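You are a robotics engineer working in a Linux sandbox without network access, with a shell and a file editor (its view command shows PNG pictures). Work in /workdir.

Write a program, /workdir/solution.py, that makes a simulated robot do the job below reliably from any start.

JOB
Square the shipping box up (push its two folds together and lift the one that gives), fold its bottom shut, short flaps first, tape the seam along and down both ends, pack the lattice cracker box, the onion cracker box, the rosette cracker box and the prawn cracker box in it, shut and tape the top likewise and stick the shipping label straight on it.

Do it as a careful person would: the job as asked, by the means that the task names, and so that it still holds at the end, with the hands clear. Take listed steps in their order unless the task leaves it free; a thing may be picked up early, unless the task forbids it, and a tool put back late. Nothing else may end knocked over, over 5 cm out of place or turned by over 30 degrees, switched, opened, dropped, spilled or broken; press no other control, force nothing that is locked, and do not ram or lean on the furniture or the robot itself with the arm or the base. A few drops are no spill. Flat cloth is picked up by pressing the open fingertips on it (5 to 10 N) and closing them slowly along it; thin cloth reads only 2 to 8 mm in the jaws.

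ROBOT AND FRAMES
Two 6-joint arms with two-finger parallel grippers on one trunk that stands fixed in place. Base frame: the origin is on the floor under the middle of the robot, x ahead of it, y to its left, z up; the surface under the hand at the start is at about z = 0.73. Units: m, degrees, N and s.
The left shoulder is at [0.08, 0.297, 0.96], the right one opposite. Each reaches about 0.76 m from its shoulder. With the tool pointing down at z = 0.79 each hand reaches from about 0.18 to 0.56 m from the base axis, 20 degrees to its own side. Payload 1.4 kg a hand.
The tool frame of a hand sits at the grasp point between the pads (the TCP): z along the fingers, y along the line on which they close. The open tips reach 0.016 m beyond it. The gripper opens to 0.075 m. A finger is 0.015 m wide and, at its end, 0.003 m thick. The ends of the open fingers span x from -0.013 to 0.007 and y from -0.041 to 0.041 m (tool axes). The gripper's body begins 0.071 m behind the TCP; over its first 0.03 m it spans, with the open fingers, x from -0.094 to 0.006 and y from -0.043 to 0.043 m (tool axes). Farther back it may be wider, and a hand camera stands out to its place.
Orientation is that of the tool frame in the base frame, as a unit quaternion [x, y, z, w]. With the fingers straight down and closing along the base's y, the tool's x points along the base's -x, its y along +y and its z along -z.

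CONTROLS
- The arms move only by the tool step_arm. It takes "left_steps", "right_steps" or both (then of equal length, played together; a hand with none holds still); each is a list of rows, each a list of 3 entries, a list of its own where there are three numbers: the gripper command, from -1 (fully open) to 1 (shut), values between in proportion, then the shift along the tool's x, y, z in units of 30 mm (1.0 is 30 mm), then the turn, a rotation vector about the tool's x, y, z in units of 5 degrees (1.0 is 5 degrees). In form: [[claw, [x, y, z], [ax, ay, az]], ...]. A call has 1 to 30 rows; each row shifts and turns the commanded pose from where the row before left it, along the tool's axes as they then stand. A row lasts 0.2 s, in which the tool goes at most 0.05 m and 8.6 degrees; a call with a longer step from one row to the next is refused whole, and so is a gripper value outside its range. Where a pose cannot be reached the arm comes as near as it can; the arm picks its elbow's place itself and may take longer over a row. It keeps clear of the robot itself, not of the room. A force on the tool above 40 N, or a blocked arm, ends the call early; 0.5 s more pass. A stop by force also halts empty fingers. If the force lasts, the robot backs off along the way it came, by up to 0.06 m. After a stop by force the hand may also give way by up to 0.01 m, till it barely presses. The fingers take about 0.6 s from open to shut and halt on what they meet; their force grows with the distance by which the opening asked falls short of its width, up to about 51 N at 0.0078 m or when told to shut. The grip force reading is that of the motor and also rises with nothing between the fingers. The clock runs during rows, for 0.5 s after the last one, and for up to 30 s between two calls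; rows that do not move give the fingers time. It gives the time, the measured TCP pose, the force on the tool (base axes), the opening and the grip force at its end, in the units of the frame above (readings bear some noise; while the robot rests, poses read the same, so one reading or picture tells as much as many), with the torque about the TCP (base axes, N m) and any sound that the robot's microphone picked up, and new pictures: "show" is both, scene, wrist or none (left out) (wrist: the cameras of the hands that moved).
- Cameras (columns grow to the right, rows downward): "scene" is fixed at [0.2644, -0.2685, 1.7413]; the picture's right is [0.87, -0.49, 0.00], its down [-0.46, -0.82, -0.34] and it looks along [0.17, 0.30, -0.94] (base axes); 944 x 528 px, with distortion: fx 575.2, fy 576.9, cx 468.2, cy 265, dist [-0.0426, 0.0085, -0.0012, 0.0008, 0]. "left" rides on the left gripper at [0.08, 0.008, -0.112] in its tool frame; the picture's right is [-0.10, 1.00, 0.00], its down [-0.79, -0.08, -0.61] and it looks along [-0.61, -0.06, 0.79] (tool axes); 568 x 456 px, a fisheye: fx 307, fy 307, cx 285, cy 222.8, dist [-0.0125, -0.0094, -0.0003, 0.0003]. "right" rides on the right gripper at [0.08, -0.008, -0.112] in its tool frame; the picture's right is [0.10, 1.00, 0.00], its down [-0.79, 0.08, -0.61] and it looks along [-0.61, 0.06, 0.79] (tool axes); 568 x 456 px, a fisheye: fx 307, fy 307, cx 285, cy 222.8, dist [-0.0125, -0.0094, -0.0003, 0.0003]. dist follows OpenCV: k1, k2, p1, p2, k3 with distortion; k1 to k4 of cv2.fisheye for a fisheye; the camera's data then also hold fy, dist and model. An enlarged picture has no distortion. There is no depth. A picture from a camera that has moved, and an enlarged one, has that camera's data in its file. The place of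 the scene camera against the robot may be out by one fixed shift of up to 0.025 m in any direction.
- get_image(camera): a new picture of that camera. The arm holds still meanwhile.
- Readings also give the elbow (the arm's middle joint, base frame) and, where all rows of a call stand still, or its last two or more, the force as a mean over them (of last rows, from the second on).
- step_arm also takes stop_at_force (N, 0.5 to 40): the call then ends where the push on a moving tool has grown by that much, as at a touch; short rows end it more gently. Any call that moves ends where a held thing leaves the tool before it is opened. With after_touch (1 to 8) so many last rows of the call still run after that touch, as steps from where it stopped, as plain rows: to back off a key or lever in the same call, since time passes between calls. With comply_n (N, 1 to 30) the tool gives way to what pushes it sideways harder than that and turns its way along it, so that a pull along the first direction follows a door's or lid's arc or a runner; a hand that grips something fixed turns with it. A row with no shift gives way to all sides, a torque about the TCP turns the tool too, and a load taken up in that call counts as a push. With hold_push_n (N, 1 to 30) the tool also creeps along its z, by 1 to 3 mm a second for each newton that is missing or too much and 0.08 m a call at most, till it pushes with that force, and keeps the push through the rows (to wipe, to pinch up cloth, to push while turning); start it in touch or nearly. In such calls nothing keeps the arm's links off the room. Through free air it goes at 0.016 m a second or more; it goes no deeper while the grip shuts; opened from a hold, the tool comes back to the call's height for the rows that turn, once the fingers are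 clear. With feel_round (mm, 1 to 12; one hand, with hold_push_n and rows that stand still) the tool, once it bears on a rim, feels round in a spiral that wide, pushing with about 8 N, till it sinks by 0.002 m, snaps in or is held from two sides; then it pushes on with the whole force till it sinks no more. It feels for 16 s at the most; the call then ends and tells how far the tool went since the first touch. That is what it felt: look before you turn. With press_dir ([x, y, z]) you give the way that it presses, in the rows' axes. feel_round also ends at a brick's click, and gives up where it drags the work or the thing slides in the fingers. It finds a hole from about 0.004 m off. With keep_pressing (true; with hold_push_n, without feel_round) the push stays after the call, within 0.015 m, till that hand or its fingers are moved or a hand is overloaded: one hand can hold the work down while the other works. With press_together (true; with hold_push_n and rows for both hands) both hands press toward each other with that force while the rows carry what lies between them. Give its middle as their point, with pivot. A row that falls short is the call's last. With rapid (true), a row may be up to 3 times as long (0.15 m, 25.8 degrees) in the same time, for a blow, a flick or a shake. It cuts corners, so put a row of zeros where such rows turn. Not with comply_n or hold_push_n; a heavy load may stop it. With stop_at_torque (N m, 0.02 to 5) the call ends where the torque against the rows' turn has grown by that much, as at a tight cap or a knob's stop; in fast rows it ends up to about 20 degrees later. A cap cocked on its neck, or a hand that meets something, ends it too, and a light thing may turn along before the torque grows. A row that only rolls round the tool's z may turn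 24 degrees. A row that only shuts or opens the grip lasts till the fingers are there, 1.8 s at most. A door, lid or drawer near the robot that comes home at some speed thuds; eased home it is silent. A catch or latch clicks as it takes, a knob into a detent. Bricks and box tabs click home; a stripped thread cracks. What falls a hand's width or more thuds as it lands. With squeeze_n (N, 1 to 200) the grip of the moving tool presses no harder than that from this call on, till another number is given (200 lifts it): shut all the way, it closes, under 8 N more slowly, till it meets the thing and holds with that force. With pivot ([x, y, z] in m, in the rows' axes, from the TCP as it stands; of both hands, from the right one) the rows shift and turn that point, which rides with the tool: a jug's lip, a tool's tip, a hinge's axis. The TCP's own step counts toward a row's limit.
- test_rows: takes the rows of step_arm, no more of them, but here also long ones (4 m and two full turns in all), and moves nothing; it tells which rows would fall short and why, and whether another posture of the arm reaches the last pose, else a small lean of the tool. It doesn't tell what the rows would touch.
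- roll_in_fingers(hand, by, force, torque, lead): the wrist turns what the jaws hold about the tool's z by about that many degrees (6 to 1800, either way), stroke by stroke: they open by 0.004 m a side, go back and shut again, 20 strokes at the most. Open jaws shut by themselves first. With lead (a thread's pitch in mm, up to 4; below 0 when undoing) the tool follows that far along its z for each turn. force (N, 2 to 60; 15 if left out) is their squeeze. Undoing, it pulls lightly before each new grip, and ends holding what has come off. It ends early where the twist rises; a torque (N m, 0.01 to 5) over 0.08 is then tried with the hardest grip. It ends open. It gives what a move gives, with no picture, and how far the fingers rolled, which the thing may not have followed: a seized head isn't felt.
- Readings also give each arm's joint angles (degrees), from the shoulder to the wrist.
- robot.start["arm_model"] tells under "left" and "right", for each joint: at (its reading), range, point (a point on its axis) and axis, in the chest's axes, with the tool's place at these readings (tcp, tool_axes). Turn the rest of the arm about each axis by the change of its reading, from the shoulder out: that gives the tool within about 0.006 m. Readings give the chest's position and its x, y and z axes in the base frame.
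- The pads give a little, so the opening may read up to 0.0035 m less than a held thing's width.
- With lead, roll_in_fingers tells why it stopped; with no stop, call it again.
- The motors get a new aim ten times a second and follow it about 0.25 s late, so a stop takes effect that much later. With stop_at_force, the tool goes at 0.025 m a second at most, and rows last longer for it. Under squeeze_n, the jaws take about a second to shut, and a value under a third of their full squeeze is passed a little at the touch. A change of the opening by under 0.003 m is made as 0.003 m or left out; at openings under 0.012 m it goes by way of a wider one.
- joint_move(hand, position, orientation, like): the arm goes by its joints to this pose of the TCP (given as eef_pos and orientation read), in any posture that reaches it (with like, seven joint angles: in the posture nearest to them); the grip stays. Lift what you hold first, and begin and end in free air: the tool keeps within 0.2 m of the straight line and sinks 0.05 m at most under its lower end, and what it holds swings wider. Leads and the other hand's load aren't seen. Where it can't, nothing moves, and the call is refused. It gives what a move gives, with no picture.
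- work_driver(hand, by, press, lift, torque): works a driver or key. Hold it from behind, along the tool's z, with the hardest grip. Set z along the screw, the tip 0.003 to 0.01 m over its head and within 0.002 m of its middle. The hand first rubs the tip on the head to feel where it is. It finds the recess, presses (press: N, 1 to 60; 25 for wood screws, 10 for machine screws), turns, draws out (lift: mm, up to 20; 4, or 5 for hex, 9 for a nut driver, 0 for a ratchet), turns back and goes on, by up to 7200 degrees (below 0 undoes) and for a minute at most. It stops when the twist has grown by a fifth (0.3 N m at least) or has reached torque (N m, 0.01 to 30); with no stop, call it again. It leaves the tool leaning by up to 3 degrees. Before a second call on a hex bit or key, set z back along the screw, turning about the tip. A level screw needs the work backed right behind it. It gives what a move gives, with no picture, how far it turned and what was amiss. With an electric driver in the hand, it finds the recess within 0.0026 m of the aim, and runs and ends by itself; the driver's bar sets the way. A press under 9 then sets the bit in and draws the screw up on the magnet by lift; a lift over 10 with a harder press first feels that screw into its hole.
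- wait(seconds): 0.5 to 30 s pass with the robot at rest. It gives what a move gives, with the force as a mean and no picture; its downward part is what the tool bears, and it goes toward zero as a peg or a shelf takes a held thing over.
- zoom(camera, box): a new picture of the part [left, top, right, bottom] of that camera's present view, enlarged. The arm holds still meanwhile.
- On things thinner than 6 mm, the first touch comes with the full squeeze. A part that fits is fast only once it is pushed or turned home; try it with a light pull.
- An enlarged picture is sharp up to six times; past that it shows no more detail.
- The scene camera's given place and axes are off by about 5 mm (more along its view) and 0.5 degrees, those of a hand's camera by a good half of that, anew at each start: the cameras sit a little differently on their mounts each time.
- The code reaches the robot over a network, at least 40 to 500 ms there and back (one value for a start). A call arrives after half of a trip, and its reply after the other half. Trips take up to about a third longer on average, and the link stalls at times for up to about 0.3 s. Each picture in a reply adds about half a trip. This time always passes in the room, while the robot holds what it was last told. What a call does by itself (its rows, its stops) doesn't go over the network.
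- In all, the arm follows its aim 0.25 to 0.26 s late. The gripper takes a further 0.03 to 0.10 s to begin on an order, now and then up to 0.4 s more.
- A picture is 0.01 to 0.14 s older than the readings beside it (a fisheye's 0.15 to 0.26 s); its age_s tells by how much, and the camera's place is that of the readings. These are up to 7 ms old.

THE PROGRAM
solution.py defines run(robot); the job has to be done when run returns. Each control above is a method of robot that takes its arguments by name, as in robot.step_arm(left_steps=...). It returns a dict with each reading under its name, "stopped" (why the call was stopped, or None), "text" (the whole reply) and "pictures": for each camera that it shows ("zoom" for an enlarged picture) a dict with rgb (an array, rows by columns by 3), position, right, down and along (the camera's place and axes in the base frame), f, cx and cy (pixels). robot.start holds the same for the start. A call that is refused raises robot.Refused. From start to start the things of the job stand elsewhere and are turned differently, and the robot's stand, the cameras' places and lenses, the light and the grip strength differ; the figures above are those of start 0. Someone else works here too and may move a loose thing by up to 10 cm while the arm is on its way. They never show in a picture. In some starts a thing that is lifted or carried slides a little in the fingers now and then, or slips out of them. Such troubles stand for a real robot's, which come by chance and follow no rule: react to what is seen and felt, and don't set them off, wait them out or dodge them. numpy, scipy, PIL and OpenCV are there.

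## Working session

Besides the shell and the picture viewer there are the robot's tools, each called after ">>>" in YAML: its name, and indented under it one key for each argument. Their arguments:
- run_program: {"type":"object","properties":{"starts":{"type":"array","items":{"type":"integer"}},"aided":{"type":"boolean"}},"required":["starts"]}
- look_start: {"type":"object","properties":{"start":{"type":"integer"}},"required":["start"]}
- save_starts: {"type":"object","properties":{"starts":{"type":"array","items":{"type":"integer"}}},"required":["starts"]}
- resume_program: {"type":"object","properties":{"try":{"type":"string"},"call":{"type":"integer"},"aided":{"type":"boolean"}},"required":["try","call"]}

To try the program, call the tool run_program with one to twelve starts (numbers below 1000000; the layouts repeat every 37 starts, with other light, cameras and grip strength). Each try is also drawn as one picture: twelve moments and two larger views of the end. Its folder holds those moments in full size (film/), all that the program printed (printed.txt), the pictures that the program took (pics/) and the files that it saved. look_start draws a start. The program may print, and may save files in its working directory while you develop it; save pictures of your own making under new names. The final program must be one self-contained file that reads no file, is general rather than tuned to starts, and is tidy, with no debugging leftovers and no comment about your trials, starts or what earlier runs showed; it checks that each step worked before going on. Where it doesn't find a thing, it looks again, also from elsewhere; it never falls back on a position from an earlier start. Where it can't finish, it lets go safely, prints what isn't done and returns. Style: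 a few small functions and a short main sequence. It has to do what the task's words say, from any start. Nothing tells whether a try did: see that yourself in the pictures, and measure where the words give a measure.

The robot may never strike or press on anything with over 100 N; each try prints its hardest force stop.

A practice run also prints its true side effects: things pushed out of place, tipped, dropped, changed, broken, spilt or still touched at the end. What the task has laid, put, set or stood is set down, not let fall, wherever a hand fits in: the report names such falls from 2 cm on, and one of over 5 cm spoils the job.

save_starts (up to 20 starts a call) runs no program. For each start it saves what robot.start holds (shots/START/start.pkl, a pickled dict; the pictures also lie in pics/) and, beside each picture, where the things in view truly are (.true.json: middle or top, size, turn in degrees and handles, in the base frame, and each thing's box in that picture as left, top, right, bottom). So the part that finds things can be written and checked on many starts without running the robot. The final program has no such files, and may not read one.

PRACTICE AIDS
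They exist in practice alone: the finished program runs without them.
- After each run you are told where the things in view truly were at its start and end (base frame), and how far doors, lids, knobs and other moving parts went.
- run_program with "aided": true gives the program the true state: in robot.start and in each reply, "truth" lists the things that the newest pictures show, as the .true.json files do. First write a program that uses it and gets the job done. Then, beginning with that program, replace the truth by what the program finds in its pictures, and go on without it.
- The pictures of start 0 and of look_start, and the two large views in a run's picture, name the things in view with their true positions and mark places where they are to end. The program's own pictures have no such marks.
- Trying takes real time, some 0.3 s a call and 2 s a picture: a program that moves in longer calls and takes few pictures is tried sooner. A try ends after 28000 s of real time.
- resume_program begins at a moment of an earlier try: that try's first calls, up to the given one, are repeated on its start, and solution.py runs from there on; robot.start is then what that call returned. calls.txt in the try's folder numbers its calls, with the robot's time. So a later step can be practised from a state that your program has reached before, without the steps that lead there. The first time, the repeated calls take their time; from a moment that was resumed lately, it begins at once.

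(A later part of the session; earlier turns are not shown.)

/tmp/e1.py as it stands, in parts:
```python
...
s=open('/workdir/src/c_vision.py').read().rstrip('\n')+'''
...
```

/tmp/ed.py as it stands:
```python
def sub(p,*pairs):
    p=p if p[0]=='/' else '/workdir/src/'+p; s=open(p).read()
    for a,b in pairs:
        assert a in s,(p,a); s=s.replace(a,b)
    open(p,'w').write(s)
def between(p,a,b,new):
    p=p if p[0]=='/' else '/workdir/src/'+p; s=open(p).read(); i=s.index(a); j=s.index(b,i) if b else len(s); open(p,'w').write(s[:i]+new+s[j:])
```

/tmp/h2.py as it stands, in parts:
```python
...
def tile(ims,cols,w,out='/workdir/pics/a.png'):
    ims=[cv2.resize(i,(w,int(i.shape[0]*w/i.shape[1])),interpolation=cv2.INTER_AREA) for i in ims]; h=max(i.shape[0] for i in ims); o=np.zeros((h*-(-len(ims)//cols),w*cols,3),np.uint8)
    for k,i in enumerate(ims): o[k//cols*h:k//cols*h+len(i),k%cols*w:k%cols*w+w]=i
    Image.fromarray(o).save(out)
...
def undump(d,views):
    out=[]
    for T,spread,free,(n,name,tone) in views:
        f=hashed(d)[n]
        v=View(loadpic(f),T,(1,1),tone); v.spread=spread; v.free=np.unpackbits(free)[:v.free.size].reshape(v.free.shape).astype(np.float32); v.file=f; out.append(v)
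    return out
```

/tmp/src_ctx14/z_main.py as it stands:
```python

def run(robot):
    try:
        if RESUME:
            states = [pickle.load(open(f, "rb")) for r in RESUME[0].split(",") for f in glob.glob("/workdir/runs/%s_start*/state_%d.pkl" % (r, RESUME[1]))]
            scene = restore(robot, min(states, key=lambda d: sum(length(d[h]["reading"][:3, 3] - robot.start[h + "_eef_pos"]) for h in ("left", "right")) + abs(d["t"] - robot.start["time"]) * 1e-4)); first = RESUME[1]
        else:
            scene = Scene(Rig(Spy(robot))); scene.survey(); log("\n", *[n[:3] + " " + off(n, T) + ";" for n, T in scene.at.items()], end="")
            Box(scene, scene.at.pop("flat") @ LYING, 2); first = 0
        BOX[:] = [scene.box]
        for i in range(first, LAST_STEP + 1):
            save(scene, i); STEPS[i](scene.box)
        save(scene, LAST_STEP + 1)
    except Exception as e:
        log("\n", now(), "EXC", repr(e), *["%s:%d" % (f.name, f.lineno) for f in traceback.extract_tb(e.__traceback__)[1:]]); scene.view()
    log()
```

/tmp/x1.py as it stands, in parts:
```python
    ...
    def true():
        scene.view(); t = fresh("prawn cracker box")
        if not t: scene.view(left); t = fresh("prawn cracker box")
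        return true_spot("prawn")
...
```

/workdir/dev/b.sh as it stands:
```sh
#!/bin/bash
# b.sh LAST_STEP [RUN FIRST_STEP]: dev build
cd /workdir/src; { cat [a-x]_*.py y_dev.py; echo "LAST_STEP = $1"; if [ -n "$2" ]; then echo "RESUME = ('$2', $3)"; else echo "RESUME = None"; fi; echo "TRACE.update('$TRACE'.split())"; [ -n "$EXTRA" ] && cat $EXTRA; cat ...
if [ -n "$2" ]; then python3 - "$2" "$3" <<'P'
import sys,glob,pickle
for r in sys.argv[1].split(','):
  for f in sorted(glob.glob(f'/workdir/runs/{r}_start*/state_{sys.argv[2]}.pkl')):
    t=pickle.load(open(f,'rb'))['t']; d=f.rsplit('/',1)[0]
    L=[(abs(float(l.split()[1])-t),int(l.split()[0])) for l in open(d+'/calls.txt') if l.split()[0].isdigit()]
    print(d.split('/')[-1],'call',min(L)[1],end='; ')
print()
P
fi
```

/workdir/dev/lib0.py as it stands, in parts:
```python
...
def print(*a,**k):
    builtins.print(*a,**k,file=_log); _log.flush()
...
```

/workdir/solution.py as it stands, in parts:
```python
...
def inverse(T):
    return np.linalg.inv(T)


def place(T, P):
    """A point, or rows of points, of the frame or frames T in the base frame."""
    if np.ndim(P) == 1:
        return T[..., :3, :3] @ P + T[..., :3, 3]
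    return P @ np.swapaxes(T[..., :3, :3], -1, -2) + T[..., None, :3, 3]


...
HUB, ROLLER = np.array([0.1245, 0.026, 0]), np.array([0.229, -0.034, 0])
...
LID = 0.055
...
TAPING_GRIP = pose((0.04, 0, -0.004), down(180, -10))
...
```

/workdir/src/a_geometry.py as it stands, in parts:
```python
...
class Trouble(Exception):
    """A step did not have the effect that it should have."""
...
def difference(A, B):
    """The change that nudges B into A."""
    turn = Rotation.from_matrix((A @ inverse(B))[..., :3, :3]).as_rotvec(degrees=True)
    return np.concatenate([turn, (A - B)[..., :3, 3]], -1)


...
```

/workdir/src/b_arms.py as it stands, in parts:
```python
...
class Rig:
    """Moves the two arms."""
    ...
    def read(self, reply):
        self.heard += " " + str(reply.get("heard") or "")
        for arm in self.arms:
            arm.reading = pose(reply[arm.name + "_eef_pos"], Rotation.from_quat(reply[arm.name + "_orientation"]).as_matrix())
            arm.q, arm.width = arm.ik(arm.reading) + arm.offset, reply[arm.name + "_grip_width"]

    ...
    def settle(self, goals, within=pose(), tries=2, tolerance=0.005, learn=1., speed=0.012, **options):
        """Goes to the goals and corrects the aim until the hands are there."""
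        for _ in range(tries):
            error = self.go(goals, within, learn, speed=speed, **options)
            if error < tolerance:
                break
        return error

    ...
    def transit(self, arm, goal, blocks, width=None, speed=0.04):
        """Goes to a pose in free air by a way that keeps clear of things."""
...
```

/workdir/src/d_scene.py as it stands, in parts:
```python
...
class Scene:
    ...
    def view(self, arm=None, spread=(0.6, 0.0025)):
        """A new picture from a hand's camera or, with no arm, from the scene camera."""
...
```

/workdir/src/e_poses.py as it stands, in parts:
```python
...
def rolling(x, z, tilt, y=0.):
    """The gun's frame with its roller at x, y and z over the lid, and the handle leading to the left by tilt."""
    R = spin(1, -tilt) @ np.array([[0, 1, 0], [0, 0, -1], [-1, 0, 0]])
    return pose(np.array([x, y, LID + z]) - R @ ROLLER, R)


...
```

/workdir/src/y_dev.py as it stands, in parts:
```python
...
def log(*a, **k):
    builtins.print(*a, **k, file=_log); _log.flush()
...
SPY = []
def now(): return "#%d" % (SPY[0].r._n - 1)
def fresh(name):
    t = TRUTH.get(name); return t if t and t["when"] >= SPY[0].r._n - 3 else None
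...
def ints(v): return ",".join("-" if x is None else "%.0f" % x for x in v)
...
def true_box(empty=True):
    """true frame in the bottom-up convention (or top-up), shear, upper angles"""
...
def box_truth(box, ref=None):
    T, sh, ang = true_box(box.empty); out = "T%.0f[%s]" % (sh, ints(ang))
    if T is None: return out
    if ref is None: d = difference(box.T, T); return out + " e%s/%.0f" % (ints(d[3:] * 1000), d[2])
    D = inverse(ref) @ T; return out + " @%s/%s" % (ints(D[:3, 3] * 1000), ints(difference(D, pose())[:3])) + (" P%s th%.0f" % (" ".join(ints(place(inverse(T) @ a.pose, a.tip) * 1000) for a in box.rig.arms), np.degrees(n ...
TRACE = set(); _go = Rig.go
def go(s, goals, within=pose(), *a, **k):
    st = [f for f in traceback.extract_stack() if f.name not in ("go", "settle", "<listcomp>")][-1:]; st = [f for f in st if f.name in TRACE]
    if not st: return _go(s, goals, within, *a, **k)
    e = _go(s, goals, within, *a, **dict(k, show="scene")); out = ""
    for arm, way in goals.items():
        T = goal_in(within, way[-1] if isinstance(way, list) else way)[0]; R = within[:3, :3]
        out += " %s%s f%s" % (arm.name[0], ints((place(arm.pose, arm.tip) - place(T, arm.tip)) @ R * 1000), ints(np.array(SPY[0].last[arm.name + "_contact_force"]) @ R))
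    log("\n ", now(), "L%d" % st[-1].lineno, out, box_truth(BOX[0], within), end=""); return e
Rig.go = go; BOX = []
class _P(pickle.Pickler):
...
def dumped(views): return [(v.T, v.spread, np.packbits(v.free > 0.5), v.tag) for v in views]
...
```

```bash
cd /workdir; ls runs/105_start75/pics | wc -l; ls runs/105_start75/pics | grep png | tail -40 | tr '\n' ' '; ls runs/*/pics/*zoom*.png | head
```

```text
434
626_right.png 628_scene.png 629_left.png 630_right.png 656_scene.png 657_left.png 658_right.png 664_scene.png 665_left.png 666_right.png 697_scene.png 698_left.png 699_right.png 713_scene.png 714_left.png 715_right.png 718_scene.png 719_left.png 720_right.png 776_scene.png 777_left.png 778_right.png 779_scene.png 780_left.png 785_scene.png 786_left.png 787_right.png 795_scene.png 796_left.png 797_right.png 816_scene.png 817_left.png 818_right.png 819_scene.png 820_left.png 821_right.png 824_scene.png 825_right.png 836_scene.png 837_right.png runs/003_start1/pics/001_zoom.png
runs/003_start1/pics/002_zoom.png
runs/003_start1/pics/003_zoom.png
runs/003_start1/pics/004_zoom.png
runs/003_start1/pics/005_zoom.png
runs/003_start1/pics/006_zoom.png
runs/003_start1/pics/007_zoom.png
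runs/003_start1/pics/008_zoom.png
runs/005_start0/pics/005_zoom.png
runs/005_start0/pics/007_zoom.png
```

```bash
cd /workdir; python3 - <<'E'
exec(open('/tmp/h2.py').read())
d='/workdir/runs/105_start75/pics/'
ims=[np.array(Image.open(d+f).convert('RGB')) for f in ['786_left.png','787_right.png','819_scene.png','820_left.png','821_right.png','797_right.png']]
ims[2]=ims[2][80:380,380:760]
tile(ims,3,500)
E
```

```text
(no output)
```

View /workdir/pics/a.png

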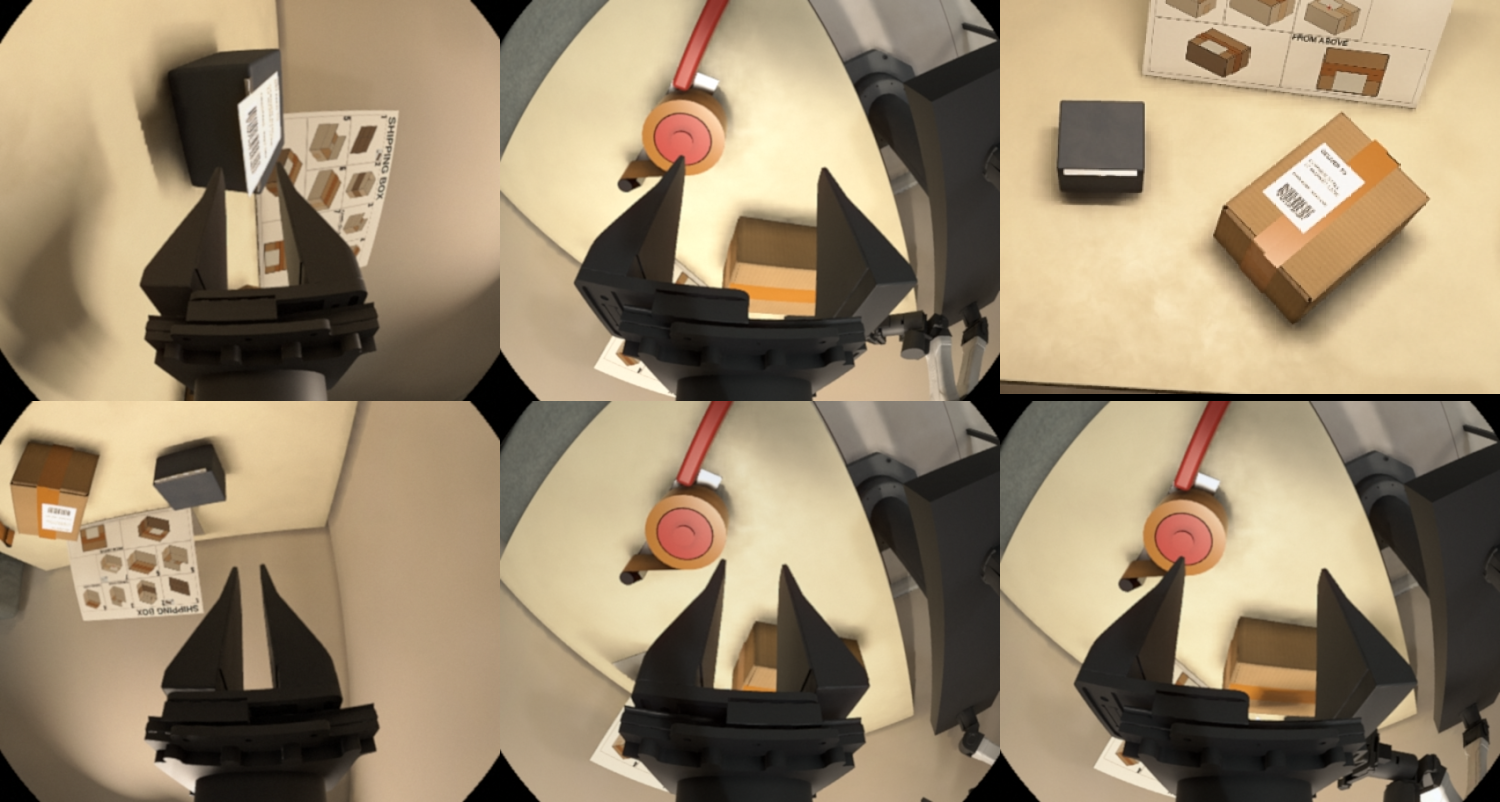

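```bash
cd /workdir; python3 - <<'E'
import pickle,glob,json
for f in sorted(glob.glob('runs/105_start74/pics/*.true.json'))[-12:]:
    d=json.load(open(f)); 
    d=d if isinstance(d,list) else d.get('things',d)
    for t in d:
        if 'gun' in t['name']: print(f[-24:],t)
d=pickle.load(open('runs/105_start74/look_361.pkl','rb'))
for k,v in list(d['truth'].items())[:40]:
    if 'gun' in k or k=='shipping box' or 'left wall' in k: print(v)
E
ls runs/105_start74/pics | tail -20 | tr '\n' ' '
```

```text
{'name': 'shipping box', 'centre': [0.428, -0.2, 0.861], 'size': [0.22, 0.101, 0.004], 'yaw': -30.0, 'tilt': 90, 'foot_top_z': [0.811, 0.912], 'when': 362}
{'name': 'shipping box left wall', 'centre': [0.375, -0.075, 0.861], 'moves': 'turns', 'axis': [0.0, 0.0, 1.0], 'pivot': [0.419, -0.008, 0.861], 'now': 87.6, 'shut_open': [90.0, 0.0], 'when': 362}
310_right.json 310_right.png 313_scene.json 313_scene.png 314_left.json 314_left.png 315_right.json 315_right.png 382_right.json 382_right.png 385_right.json 385_right.png 387_scene.json 387_scene.png 388_scene.json 388_scene.png 389_left.json 389_left.png 390_scene.json 390_scene.png 
```

```bash
cd /workdir; python3 - <<'E'
exec(open('/tmp/ed.py').read())
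sub('y_dev.py',("""    log("\\n ", now(), "L%d" % st[-1].lineno, out, box_truth(BOX[0], within), end=""); return e""",
"""    if len(s.right.held) > 2: out += gun_truth(s.right, within)
    log("\\n ", now(), "L%d" % st[-1].lineno, out, box_truth(BOX[0], within), end=""); return e
def gun_truth(arm, B):
    t = fresh("red tape gun"); G = arm.pose @ inverse(TAPING_GRIP); out = " R%s" % ints(place(inverse(B) @ G, ROLLER) * 1000 - 1000 * LID * Z)
    if t and t["when"] == SPY[0].r._n:
        out += " G%s %s" % (ints((np.array(t["centre"]) - place(G, np.array([0.0934, 0.017, 0]))) @ B[:3, :3] * 1000), {k: v for k, v in t.items() if k not in ("name", "centre", "size", "when")} if "RAW" in TRACE else "")
    return out"""))
E
TRACE="tape roll hover RAW" dev/b.sh 5 105 5; grep -n "def tape(box" solution.py
```

```text
105_start74 call 283; 105_start75 call 293; 105_start77 call 286; 105_start79 call 289; 105_start81 call 283; 105_start82 call 290; 105_start85 call 337; 
1708:def tape(box):
```

>>> resume_program:
  try: "105_start79"
  call: 289
  aided: true

```text
start 79: the program ran to its end; ended at 557 s after 71 calls; force stops 0; side effects: none; picture: runs/106_start79/film.png
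truly, at the start (base frame, m): shipping box middle [0.468, -0.085, 0.732], turned -72.0 degrees; lattice cracker box middle [0.423, 0.102, 0.749], turned -65.0 degrees; shipping box inside top [0.426, -0.099, 0.813], turned -72.0 degrees; onion cracker box middle [0.45, 0.247, 0.749], turned 88.0 degrees; rosette cracker box middle [0.555, 0.097, 0.749], turned -18.0 degrees; prawn cracker box middle [0.473, 0.348, 0.749], turned 3.0 degrees; shipping label middle [0.675, 0.216, 0.805], turned -64.0 degrees; shipping box left bottom flap middle [0.376, -0.083, 0.738], turned to 0.0 degrees (shut 90.0, open 0.0); shipping box front bottom flap middle [0.381, -0.113, 0.732], turned to 0.0 degrees (shut 90.0, open 0.0); shipping box left wall middle [0.459, -0.056, 0.738], turned to 2.0 degrees (shut 90.0, open 0.0); shipping box back bottom flap middle [0.43, -0.265, 0.741], turned to 0.0 degrees (shut 90.0, open 0.0); shipping box left top flap middle [0.542, -0.029, 0.738], turned to 0.0 degrees (shut 90.0, open 0.0); shipping box front top flap middle [0.555, -0.057, 0.732], turned to 0.0 degrees (shut 90.0, open 0.0); shipping box back wall middle [0.517, -0.237, 0.741], turned to 178.0 degrees (shut 90.0, open 0.0); shipping box back top flap middle [0.604, -0.209, 0.741], turned to 0.0 degrees (shut 90.0, open 0.0); label feeder middle [0.699, 0.227, 0.767], turned -64.0 degrees
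truly, at the end (base frame, m): shipping box middle [0.441, -0.219, 0.861], turned -39.0 degrees; lattice cracker box middle [0.421, 0.112, 0.749], turned -70.0 degrees; shipping box inside top [0.492, -0.155, 0.906], turned -39.0 degrees; onion cracker box middle [0.45, 0.247, 0.749], turned 88.0 degrees; rosette cracker box middle [0.555, 0.097, 0.749], turned -18.0 degrees; prawn cracker box middle [0.473, 0.348, 0.749], turned 3.0 degrees; shipping label middle [0.675, 0.216, 0.805], turned -64.0 degrees; red tape gun middle [0.548, -0.542, 0.759], turned 37.0 degrees; shipping box left wall middle [0.407, -0.087, 0.861], turned to 87.6 degrees (shut 90.0, open 0.0); shipping box right wall middle [0.581, -0.227, 0.861], turned to 87.6 degrees (shut 90.0, open 0.0); shipping box right top flap middle [0.581, -0.227, 0.774], turned to 0.1 degrees (shut 90.0, open 0.0); shipping box front top flap middle [0.441, -0.219, 0.77], turned to 0.1 degrees (shut 90.0, open 0.0); shipping box left bottom flap middle [0.438, -0.114, 0.909], turned to 88.9 degrees (shut 90.0, open 0.0); shipping box right bottom flap middle [0.551, -0.201, 0.908], turned to 89.8 degrees (shut 90.0, open 0.0); shipping box left top flap middle [0.408, -0.087, 0.774], turned to 1.0 degrees (shut 90.0, open 0.0); shipping box front bottom flap middle [0.461, -0.193, 0.937], turned to 53.1 degrees (shut 90.0, open 0.0)
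truly, parts that move: shipping box left bottom flap turns from 90 (shut) to 0 (open) degrees: 0 at the start, -1.6 to 166.3 on the way, 88.9 at the end; shipping box front bottom flap turns from 90 (shut) to 0 (open) degrees: 0 at the start, -2.3 to 90.3 on the way, 53.1 at the end; shipping box left wall turns from 90 (shut) to 0 (open) degrees: 2 at the start, 2 to 109.1 on the way, 87.6 at the end; shipping box back bottom flap turns from 90 (shut) to 0 (open) degrees: 0 at the start, -5.6 to 90.3 on the way, 53.3 at the end; shipping box left top flap turns from 90 (shut) to 0 (open) degrees: 0 at the start, -1 to 1.7 on the way, 1 at the end; shipping box front top flap turns from 90 (shut) to 0 (open) degrees: 0 at the start, -7 to 5.3 on the way, 0.1 at the end; shipping box back wall turns from 90 (shut) to 0 (open) degrees: 178 at the start, 70.9 to 178 on the way, 92.4 at the end; shipping box back top flap turns from 90 (shut) to 0 (open) degrees: 0 at the start, -1.2 to 4.4 on the way, -1.1 at the end
```

```bash
cd /workdir; cat runs/106*/log.txt | sed -E 's/ \[[lr] gap[^]]*\]//g' | cut -c1-250
```

```text
== 5 tape_seam #0 t=434
 #0 take r gun 7 gun 15,16/1; w22 True
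  #15 L1719  r-2,-1,-1 f3,1,-3 R83,-56,24 G11,-6,8 {'yaw': 113.0, 'tilt': 96, 'foot_top_z': [0.898, 1.232], 'handles': [[0.585, -0.31, 1.159]]} T92[90,90,90,90] @10,-9,0/0,0,-2
  #16 L1715  r3,-1,-3 f2,1,-1 R88,-56,5 G10,-7,9 {'yaw': 113.0, 'tilt': 96, 'foot_top_z': [0.883, 1.216], 'handles': [[0.586, -0.311, 1.144]]} T92[90,90,90,90] @10,-9,0/0,0,-2
  #17 L1715  r-1,-0,6 f-3,-2,-4 R99,-40,36 G12,-8,10 {'yaw': 107.0, 'tilt': 97, 'foot_top_z': [0.909, 1.242], 'handles': [[0.599, -0.308, 1.169]]} T92[90,90,90,90] @10,-9,7/0,0,-2
  #18 L1715  r0,2,7 f-5,-3,-7 R150,2,27 G14,-8,10 {'yaw': 109.0, 'tilt': 97, 'foot_top_z': [0.898, 1.232], 'handles': [[0.668, -0.315, 1.159]]} T92[90,90,90,90] @10,-9,7/0,0,-2
  #19 L1719  r-1,-2,-8 f4,3,-4 R139,-2,-51 G13,-9,9 {'yaw': 117.0, 'tilt': 96, 'foot_top_z': [0.814, 1.149], 'handles': [[0.669, -0.312, 1.076]]} T92[90,90,90,90] @10,-9,7/0,0,-2
  #20 L1719  r-2,-1,-2 f6,3,-4 R138,-1,-45 G12,-8,8 {'yaw': 115.0, 'tilt': 96, 'foot_top_z': [0.821, 1.156], 'handles': [[0.666, -0.308, 1.082]]} T92[90,90,90,90] @10,-9,7/0,0,-2
  #21 L1715  r0,-1,1 f8,2,-4 R122,-1,-42 G15,-10,8 {'yaw': 112.0, 'tilt': 96, 'foot_top_z': [0.827, 1.16], 'handles': [[0.65, -0.3, 1.088]]} T92[90,90,90,90] @10,-9,7/0,0,-2
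  #22 L1715  r0,-0,-9 f1,-2,-6 R122,-0,-34 G15,-10,9 {'yaw': 113.0, 'tilt': 96, 'foot_top_z': [0.835, 1.169], 'handles': [[0.652, -0.299, 1.096]]} T92[90,90,90,90] @10,-9,7/0,-0,-2
  #23 L1715  r-0,0,-6 f4,0,-6 R122,0,-14 G16,-9,9 {'yaw': 113.0, 'tilt': 96, 'foot_top_z': [0.854, 1.188], 'handles': [[0.653, -0.299, 1.115]]} T92[90,90,90,90] @10,-9,7/-0,-0,-3
  #24 L1715  r-1,4,13 f0,0,-4 R136,4,3 G11,-6,10 {'yaw': 110.0, 'tilt': 97, 'foot_top_z': [0.875, 1.208], 'handles': [[0.659, -0.298, 1.136]]} T92[90,90,90,90] @10,-9,7/-0,0,-2
  #25 L1715  r-2,3,10 f-4,-2,-7 R136,3,34 G11,-5,10 {'yaw': 109.0, 'tilt': 97, 'foot_top_z': [0.907, 1.24], 'handles': [[0.659, -0.298, 1.167]]} T92[90,90,90,90] @10,-9,7/0,0,-3
  #26 L1719  r4,-3,-6 f4,2,-3 R108,-3,14 G14,-8,8 {'yaw': 116.0, 'tilt': 96, 'foot_top_z': [0.881, 1.216], 'handles': [[0.643, -0.29, 1.143]]} T92[90,90,90,90] @11,-10,7/-0,0,-3
  #27 L1719  r0,-2,-5 f4,1,-3 R104,-2,15 G13,-7,9 {'yaw': 115.0, 'tilt': 96, 'foot_top_z': [0.883, 1.217], 'handles': [[0.639, -0.285, 1.144]]} T92[90,90,90,90] @11,-10,7/-0,0,-3
  #28 L1719  r-1,-1,-4 f1,1,-5 R103,-1,16 G13,-8,8 {'yaw': 115.0, 'tilt': 96, 'foot_top_z': [0.884, 1.218], 'handles': [[0.639, -0.284, 1.145]]} T92[90,90,90,90] @11,-10,7/-0,0,-3
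  #29 L1719  r0,0,2 f3,2,-3 R104,0,22 G13,-7,8 {'yaw': 112.0, 'tilt': 97, 'foot_top_z': [0.89, 1.224], 'handles': [[0.638, -0.284, 1.151]]} T92[90,90,90,90] @11,-10,7/-0,0,-3
  #30 L1715  r0,2,-2 f2,-1,4 R104,2,10 G12,-8,11 {'yaw': 113.0, 'tilt': 96, 'foot_top_z': [0.881, 1.215], 'handles': [[0.638, -0.283, 1.142]]} T92[90,90,90,90] @11,-10,7/-0,0,-3
  #31 L1715  r8,2,-1 f1,-0,2 R78,2,11 G11,-7,10 {'yaw': 98.0, 'tilt': 97, 'foot_top_z': [0.893, 1.221], 'handles': [[0.599, -0.25, 1.152]]} T92[90,90,90,90] @11,-10,7/-0,0,-3
  #32 L1715  r4,-0,-0 f3,2,3 R44,-0,12 G10,-6,10 {'yaw': 83.0, 'tilt': 97, 'foot_top_z': [0.901, 1.223], 'handles': [[0.562, -0.214, 1.156]]} T92[90,90,90,90] @11,-10,7/-0,0,-3
  #33 L1715  r1,-1,0 f1,0,3 R16,-1,12 G10,-6,10 {'yaw': 51.0, 'tilt': 97, 'foot_top_z': [0.911, 1.223], 'handles': [[0.528, -0.181, 1.16]]} T92[90,90,90,90] @11,-10,7/0,-0,-3
  #34 L1736  l4,0,-1 f3,1,1 R15,0,6 G9,-6,10 {'yaw': 50.0, 'tilt': 97, 'foot_top_z': [0.911, 1.224], 'handles': [[0.528, -0.18, 1.16]]} T92[90,90,53,90] @10,-11,0/-0,-0,-2
  #36 L1715  r-3,-1,2 f2,2,4 R-18,-1,14 G7,-4,9 {'yaw': -17.0, 'tilt': 97, 'foot_top_z': [0.909, 1.242], 'handles': [[0.46, -0.117, 1.161]]} T92[90,90,53,90] @10,-11,7/0,0,-3
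  #37 L1715  r-0,0,3 f2,0,3 R-45,0,15 G5,-2,7 {'yaw': -31.0, 'tilt': 96, 'foot_top_z': [0.907, 1.238], 'handles': [[0.391, -0.048, 1.143]]} T92[90,90,53,90] @10,-11,7/0,0,-3
  #38 L1715  r-1,-0,4 f1,1,3 R-76,-0,16 G6,-2,5 {'yaw': -34.0, 'tilt': 95, 'foot_top_z': [0.907, 1.21], 'handles': [[0.328, 0.009, 1.109]]} T92[90,90,53,90] @10,-11,7/0,-0,-3
  #39 L1740  l-0,2,7 f-1,1,0 R-76,-0,9 G5,-1,5 {'yaw': -34.0, 'tilt': 95, 'foot_top_z': [0.907, 1.21], 'handles': [[0.328, 0.009, 1.108]]} T92[90,90,53,90] @10,-11,0/0,-0,-3
  #40 L1740  l-1,-0,-2 f-0,1,1 R-76,-0,9 G5,-1,5 {'yaw': -34.0, 'tilt': 95, 'foot_top_z': [0.907, 1.21], 'handles': [[0.328, 0.009, 1.108]]} T92[90,90,53,90] @10,-11,0/0,0,-3
  #41 L1741  l-4,1,-11 f1,1,11 R-76,-0,9 G5,-1,4 {'yaw': -34.0, 'tilt': 95, 'foot_top_z': [0.907, 1.21], 'handles': [[0.328, 0.009, 1.108]]} T92[90,90,53,90] @10,-11,0/0,0,-3
  #42 L1715  r-0,-1,5 f1,-0,0 R-90,-1,17 G5,-1,3 {'yaw': -35.0, 'tilt': 95, 'foot_top_z': [0.907, 1.203], 'handles': [[0.312, 0.024, 1.102]]} T92[90,90,53,90] @10,-11,7/0,0,-3
  #43 L1715  r3,-2,5 f0,-1,1 R-97,-2,17 G4,-0,2 {'yaw': -35.0, 'tilt': 95, 'foot_top_z': [0.907, 1.202], 'handles': [[0.305, 0.03, 1.1]]} T92[90,90,53,90] @10,-11,7/0,0,-3
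  #44 L1715  r4,-3,5 f2,-1,-1 R-106,-3,17 G5,-0,2 {'yaw': -35.0, 'tilt': 95, 'foot_top_z': [0.907, 1.201], 'handles': [[0.298, 0.037, 1.099]]} T92[90,90,53,90] @10,-11,7/0,0,-3
  #45 L1715  r-7,-10,-18 f-0,-0,-5 R-127,-10,-6 G5,1,1 {'yaw': -37.0, 'tilt': 92, 'foot_top_z': [0.882, 1.181], 'handles': [[0.288, 0.047, 1.081]]} T92[90,90,53,90] @10,-11,7/0,0,-3
  #46 L1719  r1,9,9 f0,-0,-2 R-134,9,-5 G5,1,2 {'yaw': -33.0, 'tilt': 97, 'foot_top_z': [0.889, 1.185], 'handles': [[0.281, 0.057, 1.083]]} T92[90,90,53,90] @10,-11,2/0,0,-3
  #47 L1719  r1,4,3 f0,-1,-4 R-134,4,-11 G4,-0,2 {'yaw': -34.0, 'tilt': 95, 'foot_top_z': [0.883, 1.179], 'handles': [[0.28, 0.057, 1.077]]} T92[90,90,53,90] @10,-11,2/0,0,-2
  #48 L1719  r1,-0,-1 f1,-2,-4 R-133,-0,-15 G4,1,1 {'yaw': -35.0, 'tilt': 94, 'foot_top_z': [0.879, 1.174], 'handles': [[0.28, 0.057, 1.072]]} T92[90,90,53,90] @10,-11,2/0,0,-2
  #49 L1715  r3,-2,-0 f-6,1,-4 l-10,-7,-9 f1,1,12 R-119,-2,-14 G1,1,1 {'yaw': -36.0, 'tilt': 94, 'foot_top_z': [0.879, 1.172], 'handles': [[0.287, 0.053, 1.071]]} T92[90,90,53,90] @11,-11,2/0,0,-2
  #50 L1715  r0,2,8 f-6,-0,-2 l-9,-6,-9 f1,0,12 R-119,2,-26 G0,1,2 {'yaw': -33.0, 'tilt': 95, 'foot_top_z': [0.867, 1.164], 'handles': [[0.288, 0.049, 1.062]]} T92[90,90,53,90] @11,-11,2/0,0,-2
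  #51 L1715  r-0,1,1 f-5,-0,-3 l-7,-4,-9 f1,0,13 R-119,1,-51 G1,0,3 {'yaw': -34.0, 'tilt': 94, 'foot_top_z': [0.843, 1.14], 'handles': [[0.288, 0.049, 1.038]]} T92[90,90,53,90] @11,-11,2/0,0,-2
  #52 L1715  r-1,1,-6 f-4,0,-5 R-120,1,-58 G1,-0,3 {'yaw': -32.0, 'tilt': 95, 'foot_top_z': [0.835, 1.155], 'handles': [[0.312, 0.025, 1.056]]} T92[90,90,53,90] @11,-11,2/0,0,-2
  #53 L1715  r9,-1,-0 f-5,-1,-5 R-111,-1,-52 G2,-1,4 {'yaw': -31.0, 'tilt': 96, 'foot_top_z': [0.842, 1.172], 'handles': [[0.337, 0.002, 1.076]]} T92[90,90,53,90] @21,-10,2/0,0,-1
  #54 L1715  r6,7,7 f-5,-2,-3 R-114,7,-45 G2,-1,5 {'yaw': -24.0, 'tilt': 98, 'foot_top_z': [0.85, 1.186], 'handles': [[0.357, -0.017, 1.095]]} T92[90,90,53,90] @21,-10,2/-0,0,-0
  #55 L1715  r2,-3,-4 f1,0,-3 l5,2,-6 f1,1,7 R-156,-3,-54 G6,1,2 {'yaw': -35.0, 'tilt': 94, 'foot_top_z': [0.838, 1.167], 'handles': [[0.311, 0.033, 1.072]]} T92[90,90,53,90] @23,-9,2/0,0,-0
  #56 L1715  r1,-0,-11 f-0,0,-6 R-163,-0,39 G5,2,1 {'yaw': -35.0, 'tilt': 94, 'foot_top_z': [0.931, 1.259], 'handles': [[0.305, 0.044, 1.163]]} T92[90,90,53,89] @23,-9,2/0,0,-0
  #57 L1759  l-0,-3,-14 f-1,-1,-2 R-163,0,38 G5,3,1 {'yaw': -35.0, 'tilt': 94, 'foot_top_z': [0.931, 1.259], 'handles': [[0.305, 0.044, 1.164]]} T88[89,90,53,53] @19,-22,0/0,0,4
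 #58 put gun (0.499,-0.589,40) gun 16,17/2;
 #70 tape_seam (0.491,-0.142,-37) mv15 90[90,90,90,90] 89 T88[89,90,53,-] e-3,15,-0/2 l0,-0,1 
 #70 EXC Trouble('the tape does not hold the seam') tape_seam:1780 check:26
```

```bash
cd /workdir; cat > /tmp/x1.py <<'E'
_tape = tape
def shot(box, tag):
    s = box.scene; views = [s.view(a) for a in (None,) + s.rig.arms]
    pickle.dump(dict(B=box.T, right=s.rig.right.pose, left=s.rig.left.pose, views=dumped(views), gun=fresh("red tape gun"), box=true_box(box.empty), at=s.aside["gun"]), open("gun_%s.pkl" % tag, "wb"))
    log("\n", now(), tag, gun_truth(s.rig.right, box.T), box_truth(box, box.T), end="")
def tape(box):
    scene, rig, (left, right), B = box.scene, box.rig, box.rig.arms, box.T
    shot(box, "a")
    scene.transit(right, B @ rolling(0.1, 0.05, -15, -0.05) @ TAPING_GRIP, speed=0.025)
    shot(box, "b")
    rig.settle({right: rolling(0.085, 0.03, -15, 0) @ TAPING_GRIP}, B, 4, 0.004, 0.7, 0.015)
    shot(box, "c")
    rig.settle({right: rolling(0.06, 0.03, 0, 0) @ TAPING_GRIP}, B, 4, 0.004, 0.7, 0.015)
    shot(box, "d")
    raise Trouble("enough")
_grip = Rig.grip
def grip(s, arm, width, *a, **k):
    _grip(s, arm, width, *a, **k)
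    if width == 0 and "gun" in BOX[0].scene.at:
        d = difference(inverse(BOX[0].scene.at["gun"]) @ arm.pose, TAPING_GRIP); log(" grip", d[:3].round(1), ints(d[3:] * 1000), end="")
Rig.grip = grip
E
EXTRA=/tmp/x1.py TRACE="RAW" dev/b.sh 5 105 5
```

```text
105_start74 call 283; 105_start75 call 293; 105_start77 call 286; 105_start79 call 289; 105_start81 call 283; 105_start82 call 290; 105_start85 call 337; 
```

>>> resume_program:
  try: "105_start74"
  call: 283
  aided: true

```text
start 74: the program ran to its end; ended at 460 s after 29 calls; force stops 0; side effects: order carton back bottom is still touched; order carton front bottom is still touched; order gun is still touched; picture: runs/107_start74/film.png
truly, at the start (base frame, m): shipping box middle [0.4, -0.038, 0.732], turned -90.0 degrees; lattice cracker box middle [0.329, 0.128, 0.749], turned 60.0 degrees; shipping box inside top [0.355, -0.038, 0.813], turned -90.0 degrees; onion cracker box middle [0.285, 0.36, 0.749], turned -170.0 degrees; rosette cracker box middle [0.394, 0.35, 0.749], turned -1.0 degrees; prawn cracker box middle [0.42, 0.261, 0.749], turned 22.0 degrees; shipping label middle [0.525, 0.212, 0.805], turned -90.0 degrees; shipping box left bottom flap middle [0.313, -0.008, 0.738], turned to 0.0 degrees (shut 90.0, open 0.0); shipping box front bottom flap middle [0.309, -0.038, 0.732], turned to 0.0 degrees (shut 90.0, open 0.0); shipping box left wall middle [0.4, -0.008, 0.738], turned to 2.0 degrees (shut 90.0, open 0.0); shipping box back bottom flap middle [0.309, -0.198, 0.741], turned to 0.0 degrees (shut 90.0, open 0.0); shipping box left top flap middle [0.487, -0.008, 0.738], turned to 0.0 degrees (shut 90.0, open 0.0); shipping box front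 top flap middle [0.491, -0.038, 0.732], turned to 0.0 degrees (shut 90.0, open 0.0); shipping box back wall middle [0.4, -0.198, 0.741], turned to 178.0 degrees (shut 90.0, open 0.0); shipping box back top flap middle [0.491, -0.198, 0.741], turned to 0.0 degrees (shut 90.0, open 0.0); label feeder middle [0.551, 0.212, 0.767], turned -90.0 degrees
truly, at the end (base frame, m): shipping box middle [0.419, -0.178, 0.861], turned -36.0 degrees; lattice cracker box middle [0.329, 0.128, 0.749], turned 60.0 degrees; shipping box inside top [0.467, -0.112, 0.906], turned -36.0 degrees; onion cracker box middle [0.285, 0.36, 0.749], turned -170.0 degrees; rosette cracker box middle [0.394, 0.35, 0.749], turned -1.0 degrees; prawn cracker box middle [0.42, 0.261, 0.749], turned 22.0 degrees; shipping label middle [0.525, 0.212, 0.805], turned -90.0 degrees; shipping box left bottom flap middle [0.407, -0.067, 0.908], turned to 90.0 degrees (shut 90.0, open 0.0); shipping box left wall middle [0.373, -0.045, 0.861], turned to 92.2 degrees (shut 90.0, open 0.0); red tape gun middle [0.568, -0.156, 1.075], turned 59.0 degrees; shipping box back bottom flap middle [0.486, -0.075, 0.912], turned to 90.3 degrees (shut 90.0, open 0.0); shipping box front bottom flap middle [0.443, -0.145, 0.912], turned to 90.3 degrees (shut 90.0, open 0.0); shipping box back wall middle [0.509, -0.042, 0.861], turned to 87.8 degrees (shut 90.0, open 0.0); shipping box right bottom flap middle [0.521, -0.153, 0.908], turned to 90.0 degrees (shut 90.0, open 0.0); shipping box left top flap middle [0.373, -0.044, 0.774], turned to -0.6 degrees (shut 90.0, open 0.0); shipping box back top flap middle [0.51, -0.042, 0.77], turned to -0.7 degrees (shut 90.0, open 0.0)
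truly, parts that move: shipping box left bottom flap turns from 90 (shut) to 0 (open) degrees: 0 at the start, -1.6 to 165.6 on the way, 90 at the end; shipping box front bottom flap turns from 90 (shut) to 0 (open) degrees: 0 at the start, -4.8 to 90.3 on the way, 90.3 at the end; shipping box left wall turns from 90 (shut) to 0 (open) degrees: 2 at the start, 2 to 111.9 on the way, 92.2 at the end; shipping box back bottom flap turns from 90 (shut) to 0 (open) degrees: 0 at the start, -5.6 to 90.3 on the way, 90.3 at the end; shipping box left top flap turns from 90 (shut) to 0 (open) degrees: 0 at the start, -0.8 to 0 on the way, -0.6 at the end; shipping box front top flap turns from 90 (shut) to 0 (open) degrees: 0 at the start, -4.3 to 9.8 on the way, -1.7 at the end; shipping box back wall turns from 90 (shut) to 0 (open) degrees: 178 at the start, 68.1 to 178 on the way, 87.8 at the end; shipping box back top flap turns from 90 (shut) to 0 (open) degrees: 0 at the start, -0.7 to 2.3 on the way, -0.7 at the end
```

```bash
cd /workdir; cat runs/107*/log.txt | cut -c1-250; python3 - <<'E'
exec(open('/tmp/h2.py').read())
d='/workdir/runs/107_start74'; ims=[]
for t in 'acd':
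    g=pickle.load(open(d+f'/gun_{t}.pkl','rb')); vs=undump(d,g['views'])
    ims+=[vs[0].picture['rgb'][60:420,400:850]]+[v.picture['rgb'] for v in vs[1:]]
tile(ims,3,450)
E
```

```text
== 5 tape_seam #0 t=422
 #0 take r gun 8 gun 13,1/1; grip [0.1 0.2 0.3] 1,2,-3 w22 True
 #13 a  R327,-277,-83 G-11,-9,-20 {'yaw': 30.0, 'tilt': 9, 'foot_top_z': [0.757, 0.862], 'handles': [[0.357, -0.608, 0.824]]} T92[90,90,90,90] @-7,-8,0/0,0,-1
 #18 b  R98,-52,49 G-5,11,-3 {'yaw': 111.0, 'tilt': 100, 'foot_top_z': [0.912, 1.247], 'handles': [[0.595, -0.262, 1.173]]} T92[90,90,90,90] @-8,-9,0/0,0,-1
 #23 c  R85,1,33 G-6,11,-2 {'yaw': 108.0, 'tilt': 100, 'foot_top_z': [0.898, 1.232], 'handles': [[0.609, -0.209, 1.158]]} T92[90,90,90,90] @-8,-9,0/0,0,-1
 #28 d  R60,1,26 G-7,11,-2 {'yaw': 59.0, 'tilt': 100, 'foot_top_z': [0.918, 1.232], 'handles': [[0.545, -0.16, 1.168]]} T92[90,90,90,90] @-8,-9,0/0,0,-1
 #28 EXC Trouble('enough') tape_seam:1776 tape:2175
```

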